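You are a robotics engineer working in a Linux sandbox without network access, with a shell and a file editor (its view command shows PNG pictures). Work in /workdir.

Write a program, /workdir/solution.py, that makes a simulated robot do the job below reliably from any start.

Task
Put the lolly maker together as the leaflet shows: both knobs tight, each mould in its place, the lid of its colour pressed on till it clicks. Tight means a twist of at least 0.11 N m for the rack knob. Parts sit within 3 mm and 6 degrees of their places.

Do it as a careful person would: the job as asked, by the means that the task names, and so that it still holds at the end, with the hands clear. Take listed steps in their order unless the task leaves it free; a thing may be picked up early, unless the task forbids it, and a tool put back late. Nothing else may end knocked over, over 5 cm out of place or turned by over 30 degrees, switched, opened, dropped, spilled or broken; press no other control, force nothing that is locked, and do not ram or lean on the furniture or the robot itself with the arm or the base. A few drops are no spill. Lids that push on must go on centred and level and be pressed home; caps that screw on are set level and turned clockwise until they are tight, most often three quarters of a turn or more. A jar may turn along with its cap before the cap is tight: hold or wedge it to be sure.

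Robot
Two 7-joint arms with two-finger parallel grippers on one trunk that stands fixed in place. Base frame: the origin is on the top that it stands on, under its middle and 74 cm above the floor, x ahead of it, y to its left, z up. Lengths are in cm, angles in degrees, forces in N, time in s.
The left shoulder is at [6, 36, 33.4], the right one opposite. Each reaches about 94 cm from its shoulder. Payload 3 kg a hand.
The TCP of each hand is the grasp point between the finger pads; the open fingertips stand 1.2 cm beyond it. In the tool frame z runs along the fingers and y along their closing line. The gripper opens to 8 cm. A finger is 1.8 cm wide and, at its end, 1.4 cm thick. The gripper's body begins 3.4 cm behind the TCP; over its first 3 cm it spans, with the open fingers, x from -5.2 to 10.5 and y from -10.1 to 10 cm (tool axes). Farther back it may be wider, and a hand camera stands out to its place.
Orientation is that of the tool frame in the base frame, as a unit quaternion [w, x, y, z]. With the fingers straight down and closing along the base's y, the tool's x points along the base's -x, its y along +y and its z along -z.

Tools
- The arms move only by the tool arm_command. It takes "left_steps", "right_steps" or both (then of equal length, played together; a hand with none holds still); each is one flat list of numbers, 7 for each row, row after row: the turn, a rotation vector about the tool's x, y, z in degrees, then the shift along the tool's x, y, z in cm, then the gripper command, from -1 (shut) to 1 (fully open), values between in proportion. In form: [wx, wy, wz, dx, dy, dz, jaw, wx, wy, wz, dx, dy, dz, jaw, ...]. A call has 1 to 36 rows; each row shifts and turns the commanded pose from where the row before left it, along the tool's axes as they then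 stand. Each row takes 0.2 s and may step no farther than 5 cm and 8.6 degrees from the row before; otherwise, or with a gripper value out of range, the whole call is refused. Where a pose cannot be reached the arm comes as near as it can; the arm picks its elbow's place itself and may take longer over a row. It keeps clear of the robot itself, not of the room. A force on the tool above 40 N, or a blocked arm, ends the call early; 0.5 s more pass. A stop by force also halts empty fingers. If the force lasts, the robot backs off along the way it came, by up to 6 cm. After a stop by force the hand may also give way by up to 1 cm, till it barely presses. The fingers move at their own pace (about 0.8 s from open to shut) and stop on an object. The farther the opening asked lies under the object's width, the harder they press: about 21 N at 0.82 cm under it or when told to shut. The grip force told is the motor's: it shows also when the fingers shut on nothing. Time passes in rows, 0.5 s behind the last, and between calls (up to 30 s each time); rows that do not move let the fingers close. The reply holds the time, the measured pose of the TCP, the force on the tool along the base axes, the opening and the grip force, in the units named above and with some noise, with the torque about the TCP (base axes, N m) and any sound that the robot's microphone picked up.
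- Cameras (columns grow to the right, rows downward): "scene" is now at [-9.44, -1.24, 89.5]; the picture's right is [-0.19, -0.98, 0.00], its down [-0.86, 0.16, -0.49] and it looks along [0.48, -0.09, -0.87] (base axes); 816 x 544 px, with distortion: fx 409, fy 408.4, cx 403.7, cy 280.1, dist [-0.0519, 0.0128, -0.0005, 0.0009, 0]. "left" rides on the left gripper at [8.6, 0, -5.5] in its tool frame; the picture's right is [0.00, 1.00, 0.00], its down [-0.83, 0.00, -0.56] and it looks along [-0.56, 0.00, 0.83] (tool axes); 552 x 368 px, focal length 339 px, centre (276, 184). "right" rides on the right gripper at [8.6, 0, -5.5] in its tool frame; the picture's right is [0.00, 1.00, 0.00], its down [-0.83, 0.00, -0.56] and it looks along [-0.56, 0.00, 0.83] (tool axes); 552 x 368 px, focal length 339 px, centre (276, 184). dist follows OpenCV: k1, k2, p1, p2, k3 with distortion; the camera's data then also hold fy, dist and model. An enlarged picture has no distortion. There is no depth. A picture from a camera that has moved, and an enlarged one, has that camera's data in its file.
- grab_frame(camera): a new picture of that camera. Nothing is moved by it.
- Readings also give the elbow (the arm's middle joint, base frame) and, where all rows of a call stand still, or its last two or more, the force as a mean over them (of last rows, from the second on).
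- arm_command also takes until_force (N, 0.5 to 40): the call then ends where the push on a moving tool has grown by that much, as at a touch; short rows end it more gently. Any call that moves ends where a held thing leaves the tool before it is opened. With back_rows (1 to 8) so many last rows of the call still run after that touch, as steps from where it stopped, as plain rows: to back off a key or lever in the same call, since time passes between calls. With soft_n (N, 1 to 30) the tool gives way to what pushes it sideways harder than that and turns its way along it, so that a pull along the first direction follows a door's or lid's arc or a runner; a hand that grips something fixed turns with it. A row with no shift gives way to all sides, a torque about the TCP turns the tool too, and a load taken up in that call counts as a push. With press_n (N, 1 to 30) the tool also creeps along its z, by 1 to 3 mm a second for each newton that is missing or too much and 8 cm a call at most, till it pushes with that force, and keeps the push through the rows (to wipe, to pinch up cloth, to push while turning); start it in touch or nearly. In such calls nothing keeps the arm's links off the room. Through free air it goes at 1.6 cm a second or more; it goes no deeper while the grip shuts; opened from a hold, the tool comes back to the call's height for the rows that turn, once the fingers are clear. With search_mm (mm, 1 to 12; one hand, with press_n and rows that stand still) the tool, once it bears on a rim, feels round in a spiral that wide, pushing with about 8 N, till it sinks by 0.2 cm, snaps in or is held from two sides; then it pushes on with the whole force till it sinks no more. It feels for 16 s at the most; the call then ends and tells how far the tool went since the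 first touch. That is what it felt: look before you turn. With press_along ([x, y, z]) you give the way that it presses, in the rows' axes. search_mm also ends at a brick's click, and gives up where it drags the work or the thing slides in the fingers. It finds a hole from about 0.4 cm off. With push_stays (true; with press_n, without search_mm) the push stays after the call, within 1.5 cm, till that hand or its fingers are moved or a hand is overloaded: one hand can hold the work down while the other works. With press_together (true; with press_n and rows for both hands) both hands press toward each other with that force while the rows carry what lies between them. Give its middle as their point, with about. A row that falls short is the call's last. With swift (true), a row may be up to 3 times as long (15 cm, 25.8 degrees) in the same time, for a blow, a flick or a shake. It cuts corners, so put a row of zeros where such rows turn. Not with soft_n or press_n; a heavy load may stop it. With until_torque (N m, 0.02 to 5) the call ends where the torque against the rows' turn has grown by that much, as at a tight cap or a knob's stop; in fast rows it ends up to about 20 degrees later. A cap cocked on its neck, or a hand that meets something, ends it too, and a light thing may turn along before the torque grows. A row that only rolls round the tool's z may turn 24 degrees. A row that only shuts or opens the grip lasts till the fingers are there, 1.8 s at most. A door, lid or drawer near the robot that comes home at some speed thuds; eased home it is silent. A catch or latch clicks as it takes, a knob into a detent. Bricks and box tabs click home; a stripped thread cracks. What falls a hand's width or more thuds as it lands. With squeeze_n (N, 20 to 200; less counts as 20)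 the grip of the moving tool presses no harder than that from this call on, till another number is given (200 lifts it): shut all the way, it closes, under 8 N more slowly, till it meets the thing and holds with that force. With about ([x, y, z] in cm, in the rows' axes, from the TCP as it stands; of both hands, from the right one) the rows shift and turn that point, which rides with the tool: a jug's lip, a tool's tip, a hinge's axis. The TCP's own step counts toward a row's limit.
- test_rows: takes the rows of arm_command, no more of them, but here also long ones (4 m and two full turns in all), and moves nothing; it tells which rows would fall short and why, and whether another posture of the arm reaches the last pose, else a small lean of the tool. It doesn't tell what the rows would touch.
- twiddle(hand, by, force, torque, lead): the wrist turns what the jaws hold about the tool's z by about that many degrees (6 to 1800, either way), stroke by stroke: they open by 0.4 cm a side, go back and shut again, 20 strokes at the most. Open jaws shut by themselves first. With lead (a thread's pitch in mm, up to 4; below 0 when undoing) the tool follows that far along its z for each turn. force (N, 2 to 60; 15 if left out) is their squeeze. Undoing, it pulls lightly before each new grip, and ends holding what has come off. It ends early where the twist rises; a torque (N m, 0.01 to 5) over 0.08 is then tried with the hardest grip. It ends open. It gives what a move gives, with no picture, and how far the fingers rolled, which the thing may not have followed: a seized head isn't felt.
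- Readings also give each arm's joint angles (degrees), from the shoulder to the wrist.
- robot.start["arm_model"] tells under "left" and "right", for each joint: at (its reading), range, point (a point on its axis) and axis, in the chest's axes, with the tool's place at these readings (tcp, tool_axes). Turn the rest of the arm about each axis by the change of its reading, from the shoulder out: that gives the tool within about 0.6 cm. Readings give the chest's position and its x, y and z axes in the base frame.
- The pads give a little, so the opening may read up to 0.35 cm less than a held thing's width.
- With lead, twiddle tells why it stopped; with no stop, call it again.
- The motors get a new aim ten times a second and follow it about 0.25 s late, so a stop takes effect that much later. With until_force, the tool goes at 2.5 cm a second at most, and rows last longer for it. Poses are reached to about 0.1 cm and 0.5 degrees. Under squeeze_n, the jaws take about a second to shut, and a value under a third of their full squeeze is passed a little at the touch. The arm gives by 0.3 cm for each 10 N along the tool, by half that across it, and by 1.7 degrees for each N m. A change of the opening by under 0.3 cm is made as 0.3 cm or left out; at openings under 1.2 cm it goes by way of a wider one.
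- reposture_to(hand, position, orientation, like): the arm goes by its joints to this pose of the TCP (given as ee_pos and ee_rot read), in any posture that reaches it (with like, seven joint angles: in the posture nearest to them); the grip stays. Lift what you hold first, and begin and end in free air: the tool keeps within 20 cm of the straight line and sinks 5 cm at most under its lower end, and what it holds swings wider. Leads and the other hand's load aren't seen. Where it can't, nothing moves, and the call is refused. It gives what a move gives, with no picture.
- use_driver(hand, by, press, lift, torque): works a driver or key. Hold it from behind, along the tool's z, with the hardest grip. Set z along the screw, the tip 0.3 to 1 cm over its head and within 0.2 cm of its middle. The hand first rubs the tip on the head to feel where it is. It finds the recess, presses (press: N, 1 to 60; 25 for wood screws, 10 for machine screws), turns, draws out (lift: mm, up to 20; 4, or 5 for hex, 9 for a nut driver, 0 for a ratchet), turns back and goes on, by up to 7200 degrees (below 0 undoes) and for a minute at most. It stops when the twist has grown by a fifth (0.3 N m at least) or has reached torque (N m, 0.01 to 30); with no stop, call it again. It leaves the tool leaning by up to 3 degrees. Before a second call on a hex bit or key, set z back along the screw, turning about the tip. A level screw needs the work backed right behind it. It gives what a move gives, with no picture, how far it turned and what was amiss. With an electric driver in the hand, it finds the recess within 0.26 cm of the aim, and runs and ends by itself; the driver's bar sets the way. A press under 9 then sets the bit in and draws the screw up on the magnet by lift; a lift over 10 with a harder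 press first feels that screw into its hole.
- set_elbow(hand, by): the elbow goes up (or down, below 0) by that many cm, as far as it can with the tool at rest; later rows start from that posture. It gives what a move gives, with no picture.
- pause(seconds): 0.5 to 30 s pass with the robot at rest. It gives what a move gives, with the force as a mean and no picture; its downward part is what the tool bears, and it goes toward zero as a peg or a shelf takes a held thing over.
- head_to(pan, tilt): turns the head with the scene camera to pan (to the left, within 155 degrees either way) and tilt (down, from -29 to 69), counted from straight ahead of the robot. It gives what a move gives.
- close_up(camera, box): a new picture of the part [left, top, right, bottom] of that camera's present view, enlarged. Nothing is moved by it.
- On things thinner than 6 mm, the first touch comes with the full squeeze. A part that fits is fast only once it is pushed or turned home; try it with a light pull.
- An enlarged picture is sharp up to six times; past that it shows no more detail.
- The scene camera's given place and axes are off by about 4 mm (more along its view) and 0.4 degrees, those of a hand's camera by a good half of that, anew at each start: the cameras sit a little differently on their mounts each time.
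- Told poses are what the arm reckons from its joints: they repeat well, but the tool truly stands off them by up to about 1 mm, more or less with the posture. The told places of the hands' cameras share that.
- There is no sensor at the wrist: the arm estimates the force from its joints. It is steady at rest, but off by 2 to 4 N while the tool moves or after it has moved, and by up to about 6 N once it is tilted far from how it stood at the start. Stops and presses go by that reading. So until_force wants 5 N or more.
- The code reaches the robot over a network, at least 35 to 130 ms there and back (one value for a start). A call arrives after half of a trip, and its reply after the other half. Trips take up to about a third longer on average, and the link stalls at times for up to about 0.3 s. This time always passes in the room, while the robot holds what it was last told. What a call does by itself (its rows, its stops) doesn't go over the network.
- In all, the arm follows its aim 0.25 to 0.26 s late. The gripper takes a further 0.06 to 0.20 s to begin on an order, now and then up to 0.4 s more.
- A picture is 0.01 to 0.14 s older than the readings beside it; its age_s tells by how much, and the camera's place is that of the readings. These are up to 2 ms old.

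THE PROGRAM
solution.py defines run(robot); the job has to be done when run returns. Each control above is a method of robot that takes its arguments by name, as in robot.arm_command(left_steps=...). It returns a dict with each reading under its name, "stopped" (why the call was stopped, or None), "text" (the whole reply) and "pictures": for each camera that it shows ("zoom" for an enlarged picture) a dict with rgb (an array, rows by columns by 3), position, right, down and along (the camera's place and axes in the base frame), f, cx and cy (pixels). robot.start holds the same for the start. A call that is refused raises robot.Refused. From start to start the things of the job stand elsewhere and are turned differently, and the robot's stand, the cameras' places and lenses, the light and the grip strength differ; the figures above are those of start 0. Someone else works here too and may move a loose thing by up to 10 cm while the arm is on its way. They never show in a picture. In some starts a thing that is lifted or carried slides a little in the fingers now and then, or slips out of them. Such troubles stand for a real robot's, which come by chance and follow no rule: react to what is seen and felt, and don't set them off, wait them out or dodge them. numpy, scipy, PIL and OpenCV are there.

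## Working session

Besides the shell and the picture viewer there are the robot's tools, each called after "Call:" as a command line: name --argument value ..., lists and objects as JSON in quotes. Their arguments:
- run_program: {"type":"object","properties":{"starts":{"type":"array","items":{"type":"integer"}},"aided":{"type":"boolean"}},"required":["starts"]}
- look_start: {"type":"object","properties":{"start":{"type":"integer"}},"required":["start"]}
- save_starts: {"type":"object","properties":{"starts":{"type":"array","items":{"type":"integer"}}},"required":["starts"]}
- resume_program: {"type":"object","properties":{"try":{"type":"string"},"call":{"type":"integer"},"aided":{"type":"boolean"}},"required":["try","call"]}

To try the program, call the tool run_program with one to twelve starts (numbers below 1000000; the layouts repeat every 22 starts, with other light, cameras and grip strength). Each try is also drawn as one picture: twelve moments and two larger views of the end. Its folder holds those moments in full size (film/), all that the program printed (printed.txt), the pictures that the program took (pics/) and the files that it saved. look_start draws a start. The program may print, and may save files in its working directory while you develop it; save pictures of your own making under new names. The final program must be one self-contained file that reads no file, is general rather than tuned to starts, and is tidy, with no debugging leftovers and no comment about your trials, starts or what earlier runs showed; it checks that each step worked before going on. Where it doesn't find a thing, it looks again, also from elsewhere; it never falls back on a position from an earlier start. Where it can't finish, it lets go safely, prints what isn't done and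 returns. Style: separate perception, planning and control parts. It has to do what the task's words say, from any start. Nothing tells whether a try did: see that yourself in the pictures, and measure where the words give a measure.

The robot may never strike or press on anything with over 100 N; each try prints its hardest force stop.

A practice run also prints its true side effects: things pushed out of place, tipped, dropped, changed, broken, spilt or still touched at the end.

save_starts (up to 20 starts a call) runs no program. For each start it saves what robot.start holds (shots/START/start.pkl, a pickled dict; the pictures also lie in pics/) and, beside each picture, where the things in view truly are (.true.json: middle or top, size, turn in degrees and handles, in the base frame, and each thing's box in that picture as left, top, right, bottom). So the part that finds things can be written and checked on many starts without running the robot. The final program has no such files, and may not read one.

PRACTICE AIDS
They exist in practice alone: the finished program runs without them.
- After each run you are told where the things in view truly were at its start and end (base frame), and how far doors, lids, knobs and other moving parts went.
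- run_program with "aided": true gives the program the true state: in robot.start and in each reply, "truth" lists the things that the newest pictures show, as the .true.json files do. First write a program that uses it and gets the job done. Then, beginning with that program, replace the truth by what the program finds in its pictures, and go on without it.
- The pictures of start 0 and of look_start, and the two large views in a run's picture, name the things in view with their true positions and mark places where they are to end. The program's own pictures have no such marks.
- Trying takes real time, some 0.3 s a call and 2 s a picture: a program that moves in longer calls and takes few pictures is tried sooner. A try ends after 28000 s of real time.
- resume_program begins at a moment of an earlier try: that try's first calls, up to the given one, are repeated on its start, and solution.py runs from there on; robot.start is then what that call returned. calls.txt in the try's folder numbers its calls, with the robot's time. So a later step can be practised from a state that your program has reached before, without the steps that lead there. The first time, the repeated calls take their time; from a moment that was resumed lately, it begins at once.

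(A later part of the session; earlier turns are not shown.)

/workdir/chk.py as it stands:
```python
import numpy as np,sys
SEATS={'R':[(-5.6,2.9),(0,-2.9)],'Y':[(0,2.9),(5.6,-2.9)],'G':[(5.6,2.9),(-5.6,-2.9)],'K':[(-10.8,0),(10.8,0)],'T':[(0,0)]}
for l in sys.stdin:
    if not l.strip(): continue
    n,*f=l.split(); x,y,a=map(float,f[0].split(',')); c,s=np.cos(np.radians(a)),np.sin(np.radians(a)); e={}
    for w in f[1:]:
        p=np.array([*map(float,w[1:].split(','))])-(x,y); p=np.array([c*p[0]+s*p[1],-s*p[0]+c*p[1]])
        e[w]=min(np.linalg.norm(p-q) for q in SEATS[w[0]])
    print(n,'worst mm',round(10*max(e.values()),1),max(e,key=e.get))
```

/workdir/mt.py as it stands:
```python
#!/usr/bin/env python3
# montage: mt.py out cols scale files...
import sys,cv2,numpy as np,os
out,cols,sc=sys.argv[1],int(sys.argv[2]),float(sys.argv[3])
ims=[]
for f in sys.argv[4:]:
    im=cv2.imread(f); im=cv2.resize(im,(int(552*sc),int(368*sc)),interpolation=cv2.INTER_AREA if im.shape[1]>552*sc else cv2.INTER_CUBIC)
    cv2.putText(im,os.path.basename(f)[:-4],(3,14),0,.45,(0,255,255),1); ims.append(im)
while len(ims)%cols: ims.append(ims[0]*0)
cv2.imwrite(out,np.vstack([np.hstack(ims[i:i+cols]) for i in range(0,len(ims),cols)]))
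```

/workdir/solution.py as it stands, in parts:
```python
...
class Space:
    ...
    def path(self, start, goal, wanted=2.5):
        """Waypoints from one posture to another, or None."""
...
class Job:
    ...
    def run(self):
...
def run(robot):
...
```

Call:
run_program --starts '[307,308,309,310,311,312,313]'

```text
start 307: the program ran to its end; ended at 1587 s after 1149 calls; force stops 0; side effects: none; picture: runs/062_start307/film.png
truly, at the start (base frame, cm): lolly stand middle [43.6, 6.5, 3.0], turned 35.0 degrees; mould rack middle [20.6, -17.0, 2.2], turned 46.0 degrees; red lolly mould middle [26.6, -24.4, 4.1], turned 46.0 degrees; yellow lolly mould middle [51.3, -17.2, 3.3], turned 155.0 degrees; green lolly mould middle [19.8, -32.6, 4.1], turned -4.0 degrees; green lolly mould middle [55.5, -7.0, 3.3], turned 26.0 degrees; red lolly mould middle [26.8, -36.5, 4.1], turned 128.0 degrees; yellow lolly mould middle [32.9, -18.4, 4.1], turned 145.0 degrees; rack knob middle [80.1, 14.5, 1.6], turned 54.0 degrees; rack knob middle [72.0, 40.9, 1.6], turned -30.0 degrees; red lolly lid middle [72.5, 18.5, 3.1], turned 45.0 degrees; yellow lolly lid middle [59.6, 33.3, 1.8], turned 85.0 degrees; green lolly lid middle [71.4, 33.2, 5.5], turned 45.0 degrees; green lolly lid middle [61.9, 37.0, 2.3], turned -142.0 degrees; red lolly lid middle [66.1, 27.9, 5.5], turned 45.0 degrees; yellow lolly lid middle [76.7, 27.9, 5.5], turned 45.0 degrees
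truly, at the end (base frame, cm): lolly stand middle [43.5, 6.9, 3.0], turned 35.0 degrees; mould rack middle [43.5, 6.9, 4.4], turned 35.0 degrees; red lolly mould middle [37.2, 6.1, 4.1], turned 64.0 degrees; yellow lolly mould middle [41.8, 9.2, 4.1], turned -171.0 degrees; green lolly mould middle [40.6, 1.4, 4.1], turned -55.0 degrees; green lolly mould middle [46.4, 12.6, 4.1], turned 39.0 degrees; red lolly mould middle [45.2, 4.5, 4.1], turned 96.0 degrees; yellow lolly mould middle [49.8, 7.7, 4.1], turned -87.0 degrees; rack knob middle [52.4, 13.0, 5.5], turned -55.0 degrees; rack knob middle [34.6, 0.7, 5.5], turned 80.0 degrees; red lolly lid middle [45.2, 4.5, 6.7], turned 84.0 degrees; yellow lolly lid middle [49.8, 7.7, 6.7], turned 115.0 degrees; green lolly lid middle [46.4, 12.6, 6.7], turned 9.0 degrees; green lolly lid middle [40.6, 1.4, 6.7], turned -115.0 degrees; red lolly lid middle [37.2, 6.1, 6.7], turned -26.0 degrees; yellow lolly lid middle [41.8, 9.2, 6.7], turned -2.0 degrees
Trouble with the rack: the rack slipped out of the left hand.
The lolly maker is put together.

start 308: the program ran to its end; ended at 1336 s after 1023 calls; force stops 0; side effects: none; picture: runs/062_start308/film.png
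truly, at the start (base frame, cm): lolly stand middle [46.5, 0.4, 3.0], turned 40.0 degrees; mould rack middle [22.3, -17.3, 2.2], turned 45.0 degrees; red lolly mould middle [28.1, -24.9, 4.1], turned 45.0 degrees; yellow lolly mould middle [47.3, -14.2, 3.3], turned 116.0 degrees; green lolly mould middle [31.0, -35.1, 4.1], turned 155.0 degrees; green lolly mould middle [18.2, -7.6, 3.3], turned -63.0 degrees; red lolly mould middle [29.1, -42.7, 1.5], turned 43.0 degrees; yellow lolly mould middle [55.4, -11.6, 3.3], turned 75.0 degrees; rack knob middle [78.0, 12.1, 1.6], turned 1.0 degrees; rack knob middle [80.3, 17.8, 1.6], turned 35.0 degrees; red lolly lid middle [70.6, 22.3, 5.5], turned 47.0 degrees; yellow lolly lid middle [71.3, 1.1, 2.3], turned 147.0 degrees; green lolly lid middle [70.2, 32.9, 5.5], turned 47.0 degrees; green lolly lid middle [77.0, 33.0, 3.1], turned -106.0 degrees; red lolly lid middle [65.1, 27.3, 5.5], turned 47.0 degrees; yellow lolly lid middle [75.7, 27.8, 5.5], turned 47.0 degrees
truly, at the end (base frame, cm): lolly stand middle [46.2, 0.3, 3.0], turned 38.0 degrees; mould rack middle [46.2, 0.3, 4.4], turned 38.0 degrees; red lolly mould middle [40.1, -0.9, 4.1], turned -24.0 degrees; yellow lolly mould middle [52.4, 1.4, 4.1], turned 1.0 degrees; green lolly mould middle [43.6, -5.4, 4.1], turned 133.0 degrees; green lolly mould middle [48.8, 6.0, 4.1], turned -67.0 degrees; red lolly mould middle [48.0, -2.1, 4.1], turned -92.0 degrees; yellow lolly mould middle [44.5, 2.5, 4.1], turned 106.0 degrees; rack knob middle [37.7, -6.4, 5.5], turned 68.0 degrees; rack knob middle [54.7, 6.9, 5.5], turned -26.0 degrees; red lolly lid middle [40.1, -0.9, 6.7], turned -132.0 degrees; yellow lolly lid middle [52.4, 1.4, 6.7], turned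 -23.0 degrees; green lolly lid middle [48.8, 6.0, 6.7], turned 7.0 degrees; green lolly lid middle [43.6, -5.4, 6.7], turned -120.0 degrees; red lolly lid middle [48.0, -2.1, 6.7], turned -6.0 degrees; yellow lolly lid middle [44.5, 2.5, 6.7], turned 6.0 degrees
The lolly maker is put together.

start 309: the program ran to its end; ended at 1360 s after 1063 calls; force stops 0; side effects: none; picture: runs/062_start309/film.png
truly, at the start (base frame, cm): lolly stand middle [45.8, 3.1, 3.0], turned 54.0 degrees; mould rack middle [20.9, -16.0, 2.2], turned 46.0 degrees; red lolly mould middle [26.9, -23.4, 4.1], turned 46.0 degrees; yellow lolly mould middle [34.9, -26.2, 4.1], turned -125.0 degrees; green lolly mould middle [32.5, -37.0, 3.3], turned 146.0 degrees; green lolly mould middle [60.1, 0.1, 3.3], turned -100.0 degrees; red lolly mould middle [52.3, -17.4, 3.3], turned 140.0 degrees; yellow lolly mould middle [45.3, -20.7, 3.3], turned 8.0 degrees; rack knob middle [54.0, 29.0, 0.8], turned 47.0 degrees; rack knob middle [77.3, 10.6, 1.6], turned 119.0 degrees; red lolly lid middle [71.4, 22.6, 5.5], turned 45.0 degrees; yellow lolly lid middle [62.3, 34.6, 2.2], turned -39.0 degrees; green lolly lid middle [71.4, 33.2, 5.5], turned 45.0 degrees; green lolly lid middle [82.0, 39.4, 2.3], turned 51.0 degrees; red lolly lid middle [66.1, 27.9, 5.5], turned 45.0 degrees; yellow lolly lid middle [76.7, 27.9, 5.5], turned 45.0 degrees
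truly, at the end (base frame, cm): lolly stand middle [45.7, 3.2, 3.0], turned 54.0 degrees; mould rack middle [45.8, 3.2, 4.4], turned 54.0 degrees; red lolly mould middle [48.0, 1.5, 4.1], turned 52.0 degrees; yellow lolly mould middle [51.3, 6.0, 4.1], turned -7.0 degrees; green lolly mould middle [44.8, -3.1, 4.1], turned 95.0 degrees; green lolly mould middle [46.7, 9.5, 4.1], turned -68.0 degrees; red lolly mould middle [40.1, 0.3, 4.1], turned -160.0 degrees; yellow lolly mould middle [43.4, 5.0, 4.1], turned 114.0 degrees; rack knob middle [39.3, -5.5, 5.5], turned -132.0 degrees; rack knob middle [52.1, 11.8, 5.5], turned -37.0 degrees; red lolly lid middle [48.0, 1.5, 6.7], turned -8.0 degrees; yellow lolly lid middle [51.3, 6.0, 6.7], turned -26.0 degrees; green lolly lid middle [46.7, 9.5, 6.7], turned 3.0 degrees; green lolly lid middle [44.8, -3.1, 6.7], turned 171.0 degrees; red lolly lid middle [40.1, 0.3, 6.7], turned -105.0 degrees; yellow lolly lid middle [43.4, 5.0, 6.7], turned 0.0 degrees
Trouble with the red lid at the back left: the red lid slipped out of the left hand.
The lolly maker is put together.

start 310: the program ran to its end; ended at 1453 s after 1043 calls; force stops 0; side effects: none; picture: runs/062_start310/film.png
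truly, at the start (base frame, cm): lolly stand middle [45.2, 3.9, 3.0], turned 34.0 degrees; mould rack middle [22.3, -17.3, 2.2], turned 45.0 degrees; red lolly mould middle [28.1, -24.9, 4.1], turned 45.0 degrees; yellow lolly mould middle [59.6, -8.8, 3.3], turned -144.0 degrees; green lolly mould middle [43.4, -28.9, 3.3], turned 129.0 degrees; green lolly mould middle [37.5, -15.5, 4.1], turned -124.0 degrees; red lolly mould middle [24.9, -44.4, 3.3], turned 114.0 degrees; yellow lolly mould middle [49.6, -11.2, 3.3], turned -157.0 degrees; rack knob middle [70.3, 14.9, 1.6], turned 39.0 degrees; rack knob middle [86.8, 16.9, 0.8], turned -155.0 degrees; red lolly lid middle [71.4, 22.6, 5.5], turned 45.0 degrees; yellow lolly lid middle [56.8, 32.6, 2.3], turned 136.0 degrees; green lolly lid middle [71.4, 33.2, 5.5], turned 45.0 degrees; green lolly lid middle [66.0, 38.2, 2.2], turned -122.0 degrees; red lolly lid middle [66.1, 27.9, 5.5], turned 45.0 degrees; yellow lolly lid middle [76.7, 27.9, 5.5], turned 45.0 degrees
truly, at the end (base frame, cm): lolly stand middle [45.4, 3.7, 3.0], turned 33.0 degrees; mould rack middle [45.3, 3.7, 4.4], turned 33.0 degrees; red lolly mould middle [39.1, 3.1, 4.1], turned 41.0 degrees; yellow lolly mould middle [43.8, 6.2, 4.1], turned -126.0 degrees; green lolly mould middle [48.6, 9.2, 4.1], turned 176.0 degrees; green lolly mould middle [42.3, -1.8, 4.1], turned -109.0 degrees; red lolly mould middle [47.0, 1.3, 4.1], turned 155.0 degrees; yellow lolly mould middle [51.6, 4.2, 4.1], turned 143.0 degrees; rack knob middle [36.3, -2.2, 5.5], turned -123.0 degrees; rack knob middle [54.5, 9.5, 5.5], turned -18.0 degrees; red lolly lid middle [47.0, 1.3, 6.7], turned -10.0 degrees; yellow lolly lid middle [51.6, 4.2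, 6.7], turned -7.0 degrees; green lolly lid middle [48.6, 9.2, 6.7], turned 9.0 degrees; green lolly lid middle [42.3, -1.8, 6.7], turned -7.0 degrees; red lolly lid middle [39.1, 3.1, 6.7], turned -14.0 degrees; yellow lolly lid middle [43.8, 6.2, 6.7], turned -4.0 degrees
Trouble with the green mould at the front left: the green mould is not where it was.
The lolly maker is put together.

start 311: the program ran to its end; ended at 1418 s after 1112 calls; force stops 0; side effects: none; picture: runs/062_start311/film.png
truly, at the start (base frame, cm): lolly stand middle [45.2, 4.8, 3.0], turned 57.0 degrees; mould rack middle [21.1, -19.1, 2.2], turned 44.0 degrees; red lolly mould middle [26.8, -26.7, 4.1], turned 44.0 degrees; yellow lolly mould middle [60.6, 2.4, 3.3], turned 13.0 degrees; green lolly mould middle [10.7, -14.1, 3.3], turned 139.0 degrees; green lolly mould middle [22.0, -4.5, 3.3], turned -125.0 degrees; red lolly mould middle [22.3, -36.5, 4.1], turned -171.0 degrees; yellow lolly mould middle [50.6, -15.2, 3.3], turned -46.0 degrees; rack knob middle [87.0, 24.4, 1.6], turned 104.0 degrees; rack knob middle [72.6, 6.1, 1.6], turned -116.0 degrees; red lolly lid middle [71.6, 16.5, 3.1], turned -130.0 degrees; yellow lolly lid middle [66.4, 12.0, 3.1], turned -42.0 degrees; green lolly lid middle [71.8, 32.4, 5.5], turned 42.0 degrees; green lolly lid middle [62.9, 39.3, 2.3], turned 92.0 degrees; red lolly lid middle [66.2, 27.4, 5.5], turned 42.0 degrees; yellow lolly lid middle [81.1, 24.0, 3.1], turned -46.0 degrees
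truly, at the end (base frame, cm): lolly stand middle [45.2, 4.8, 3.0], turned 55.0 degrees; mould rack middle [45.2, 4.9, 4.4], turned 55.0 degrees; red lolly mould middle [39.6, 1.8, 4.1], turned 14.0 degrees; yellow lolly mould middle [42.8, 6.6, 4.1], turned 46.0 degrees; green lolly mould middle [44.3, -1.4, 4.1], turned -179.0 degrees; green lolly mould middle [46.0, 11.1, 4.1], turned -17.0 degrees; red lolly mould middle [47.6, 3.2, 4.1], turned 177.0 degrees; yellow lolly mould middle [50.9, 7.8, 4.1], turned 4.0 degrees; rack knob middle [51.4, 13.7, 5.5], turned -135.0 degrees; rack knob middle [39.0, -4.0, 5.5], turned 104.0 degrees; red lolly lid middle [47.6, 3.2, 6.7], turned -122.0 degrees; yellow lolly lid middle [42.8, 6.6, 6.7], turned -95.0 degrees; green lolly lid middle [46.0, 11.1, 6.7], turned -11.0 degrees; green lolly lid middle [44.3, -1.4, 6.7], turned -2.0 degrees; red lolly lid middle [39.6, 1.8, 6.7], turned -14.0 degrees; yellow lolly lid middle [50.9, 7.8, 6.7], turned 135.0 degrees
The lolly maker is put together.

start 312: the program ran to its end; ended at 1505 s after 1154 calls; force stops 0; side effects: none; picture: runs/062_start312/film.png
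truly, at the start (base frame, cm): lolly stand middle [42.9, 5.9, 3.0], turned 36.0 degrees; mould rack middle [22.5, -16.4, 2.2], turned 44.0 degrees; red lolly mould middle [28.3, -24.0, 4.1], turned 44.0 degrees; yellow lolly mould middle [56.7, 0.2, 3.3], turned -33.0 degrees; green lolly mould middle [19.3, -42.2, 1.5], turned 78.0 degrees; green lolly mould middle [35.5, -26.1, 4.1], turned 44.0 degrees; red lolly mould middle [54.6, -17.1, 3.3], turned 46.0 degrees; yellow lolly mould middle [40.4, -20.3, 4.1], turned -9.0 degrees; rack knob middle [76.8, 8.6, 1.2], turned 148.0 degrees; rack knob middle [86.4, 32.6, 0.8], turned -24.0 degrees; red lolly lid middle [71.2, 14.7, 3.1], turned -152.0 degrees; yellow lolly lid middle [80.7, 23.8, 3.0], turned 146.0 degrees; green lolly lid middle [71.4, 33.2, 5.5], turned 45.0 degrees; green lolly lid middle [70.0, 42.4, 2.3], turned -36.0 degrees; red lolly lid middle [66.1, 27.9, 5.5], turned 45.0 degrees; yellow lolly lid middle [76.7, 27.9, 5.5], turned 45.0 degrees
truly, at the end (base frame, cm): lolly stand middle [41.9, 4.3, 3.0], turned 28.0 degrees; mould rack middle [41.9, 4.3, 4.4], turned 28.0 degrees; red lolly mould middle [35.7, 4.2, 4.1], turned -6.0 degrees; yellow lolly mould middle [40.7, 6.9, 4.1], turned -47.0 degrees; green lolly mould middle [38.4, -1.0, 4.1], turned -51.0 degrees; green lolly mould middle [45.5, 9.4, 4.1], turned 68.0 degrees; red lolly mould middle [43.4, 1.8, 4.1], turned -28.0 degrees; yellow lolly mould middle [48.3, 4.4, 4.1], turned 33.0 degrees; rack knob middle [51.5, 9.3, 5.5], turned 171.0 degrees; rack knob middle [32.4, -0.8, 5.5], turned 11.0 degrees; red lolly lid middle [43.4, 1.8, 6.7], turned -108.0 degrees; yellow lolly lid middle [48.3, 4.4, 6.7], turned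 62.0 degrees; green lolly lid middle [45.5, 9.4, 6.7], turned 8.0 degrees; green lolly lid middle [38.4, -1.0, 6.7], turned 140.0 degrees; red lolly lid middle [35.7, 4.2, 6.7], turned -50.0 degrees; yellow lolly lid middle [40.7, 6.9, 6.7], turned 19.0 degrees
Trouble with the right knob: the stand is not where it was.
Trouble with the red mould at the back left: the red mould is not where it was.
The lolly maker is put together.

start 313: the program ran to its end; ended at 1368 s after 1060 calls; force stops 0; side effects: none; picture: runs/062_start313/film.png
truly, at the start (base frame, cm): lolly stand middle [44.1, 1.1, 3.0], turned 45.0 degrees; mould rack middle [22.3, -17.3, 2.2], turned 45.0 degrees; red lolly mould middle [28.1, -24.9, 4.1], turned 45.0 degrees; yellow lolly mould middle [58.9, -8.6, 3.3], turned 178.0 degrees; green lolly mould middle [23.4, -41.1, 3.3], turned -85.0 degrees; green lolly mould middle [46.8, -16.5, 3.3], turned 168.0 degrees; red lolly mould middle [25.0, -32.6, 4.1], turned -69.0 degrees; yellow lolly mould middle [22.8, -2.4, 3.3], turned 111.0 degrees; rack knob middle [79.9, 11.5, 1.1], turned 107.0 degrees; rack knob middle [73.3, 6.3, 1.6], turned 68.0 degrees; red lolly lid middle [71.4, 22.6, 5.5], turned 45.0 degrees; yellow lolly lid middle [67.9, -3.8, 2.3], turned -78.0 degrees; green lolly lid middle [71.4, 33.2, 5.5], turned 45.0 degrees; green lolly lid middle [66.1, 49.2, 2.3], turned -127.0 degrees; red lolly lid middle [66.1, 27.9, 5.5], turned 45.0 degrees; yellow lolly lid middle [76.7, 27.9, 5.5], turned 45.0 degrees
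truly, at the end (base frame, cm): lolly stand middle [43.6, 0.9, 3.0], turned 44.0 degrees; mould rack middle [43.6, 0.9, 4.4], turned 44.0 degrees; red lolly mould middle [37.7, -1.0, 4.1], turned -3.0 degrees; yellow lolly mould middle [41.7, 3.0, 4.1], turned -147.0 degrees; green lolly mould middle [41.7, -5.0, 4.1], turned -116.0 degrees; green lolly mould middle [45.7, 6.9, 4.1], turned -83.0 degrees; red lolly mould middle [45.7, -1.1, 4.1], turned -107.0 degrees; yellow lolly mould middle [49.7, 2.7, 4.1], turned 164.0 degrees; rack knob middle [51.4, 8.4, 5.5], turned -59.0 degrees; rack knob middle [35.9, -6.6, 5.5], turned -135.0 degrees; red lolly lid middle [45.7, -1.1, 6.7], turned -10.0 degrees; yellow lolly lid middle [49.7, 2.7, 6.7], turned -95.0 degrees; green lolly lid middle [45.7, 6.9, 6.7], turned 20.0 degrees; green lolly lid middle [41.7, -5.0, 6.7], turned -56.0 degrees; red lolly lid middle [37.7, -1.0, 6.7], turned -22.0 degrees; yellow lolly lid middle [41.7, 3.0, 6.7], turned 32.0 degrees
Trouble with the right knob: the stand is not where it was.
The lolly maker is put together.
```

```bash
cd /workdir; python chk.py <<'EOF'
307 43.5,6.9,35 T43.5,6.9 R37.2,6.1 Y41.8,9.2 G40.6,1.4 G46.4,12.6 R45.2,4.5 Y49.8,7.7 K52.4,13.0 K34.6,0.7
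308 46.2,0.3,38 T46.2,0.3 R40.1,-0.9 Y52.4,1.4 G43.6,-5.4 G48.8,6.0 R48.0,-2.1 Y44.5,2.5 K37.7,-6.4 K54.7,6.9
309 45.7,3.2,54 T45.8,3.2 R48.0,1.5 Y51.3,6.0 G44.8,-3.1 G46.7,9.5 R40.1,0.3 Y43.4,5.0 K39.3,-5.5 K52.1,11.8
310 45.4,3.7,33 T45.3,3.7 R39.1,3.1 Y43.8,6.2 G48.6,9.2 G42.3,-1.8 R47.0,1.3 Y51.6,4.2 K36.3,-2.2 K54.5,9.5
311 45.2,4.8,55 T45.2,4.9 R39.6,1.8 Y42.8,6.6 G44.3,-1.4 G46.0,11.1 R47.6,3.2 Y50.9,7.8 K51.4,13.7 K39.0,-4.0
312 41.9,4.3,28 T41.9,4.3 R35.7,4.2 Y40.7,6.9 G38.4,-1.0 G45.5,9.4 R43.4,1.8 Y48.3,4.4 K51.5,9.3 K32.4,-0.8
313 43.6,0.9,44 T43.6,0.9 R37.7,-1.0 Y41.7,3.0 G41.7,-5.0 G45.7,6.9 R45.7,-1.1 Y49.7,2.7 K51.4,8.4 K35.9,-6.6
EOF
cmp solution.py runs/062_start313/solution.py && cmp solution.py runs/061_start299/solution.py && echo "solution.py is the file that ran"
grep -n "^import\|^from" solution.py; echo "file access / leftovers:"; grep -nE "open\(|pickle|truth|DEV|_TAG|imwrite|\.save\(|\bstart [0-9]|trial run" solution.py; python -m pyflakes solution.py 2>&1 | head -5
python - <<'EOF'
import glob,re,os,subprocess
fs=[]
for d in sorted(glob.glob('runs/06[12]_start*')):
    z=sorted(glob.glob(d+'/pics/*_zoom.png'),key=lambda f:int(os.path.basename(f).split('_')[0]))[-1]
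    t='/tmp/%s.png'%d[-3:]; subprocess.run(['cp',z,t]); fs.append(t)
subprocess.run(['python','mt.py','/tmp/ends.png','4','0.58',*fs])
EOF
grep -h Trouble runs/06[12]_start*/printed.txt | sed 's/.*: //' | sort | uniq -c
```

```text
307 worst mm 1.1 G46.4,12.6
308 worst mm 1.2 Y44.5,2.5
309 worst mm 1.5 K52.1,11.8
310 worst mm 1.4 Y51.6,4.2
311 worst mm 1.4 Y42.8,6.6
312 worst mm 1.7 Y40.7,6.9
313 worst mm 1.7 R37.7,-1.0
solution.py is the file that ran
6:import copy
7:import itertools
8:from dataclasses import dataclass, field, replace
9:from functools import cache, cached_property
11:import cv2
12:import numpy as np
13:from scipy import ndimage
14:from scipy.linalg import block_diag
15:from scipy.spatial.transform import Rotation
file access / leftovers:
python3.13: No module named pyflakes
      3 the green lid slipped out of the left hand.
      1 the green mould is not where it was.
      1 the knob is not down and tight.
      2 the rack slipped out of the left hand.
      1 the red lid slipped out of the left hand.
      1 the red mould is not where it was.
      1 the right hand has missed the green mould.
      1 the right hand has missed the yellow mould.
      3 the stand is not where it was.
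```

View /tmp/ends.png

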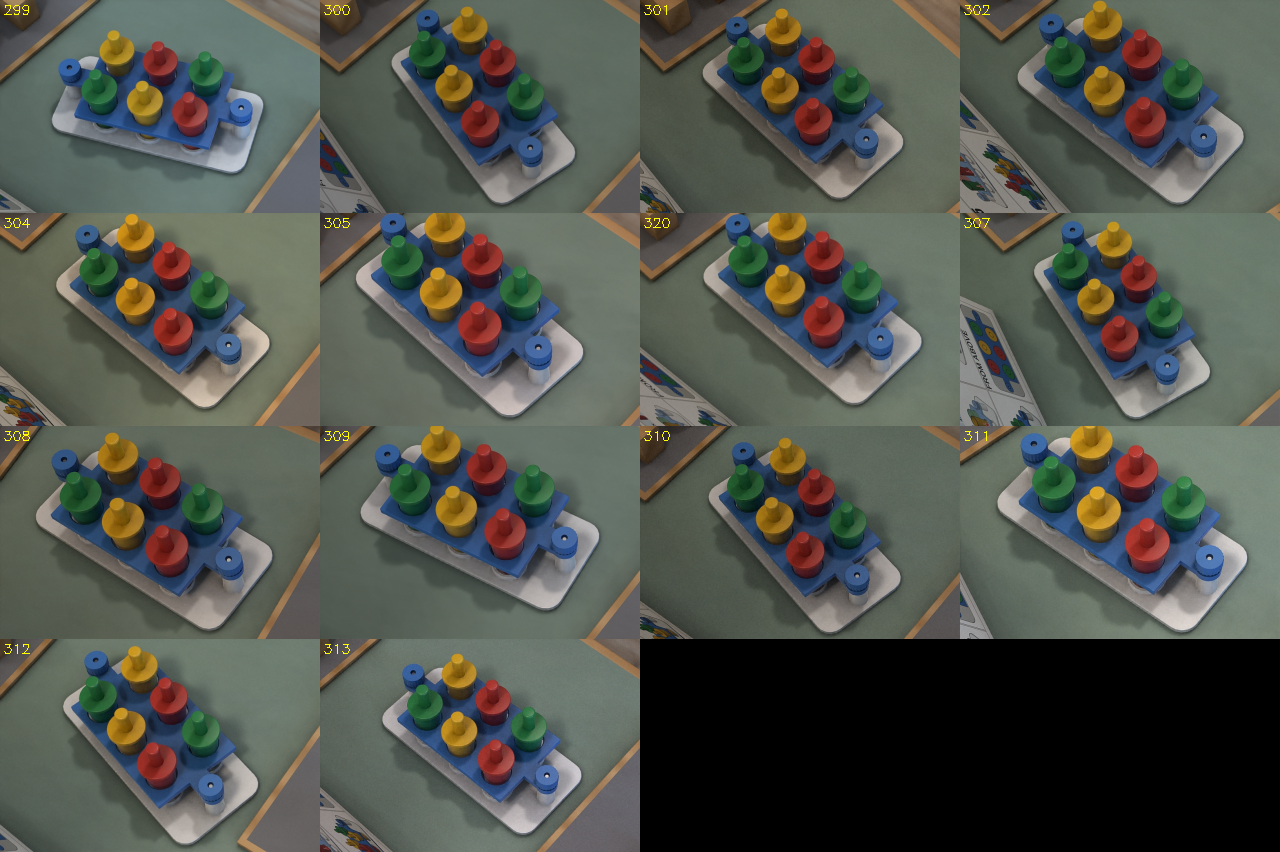

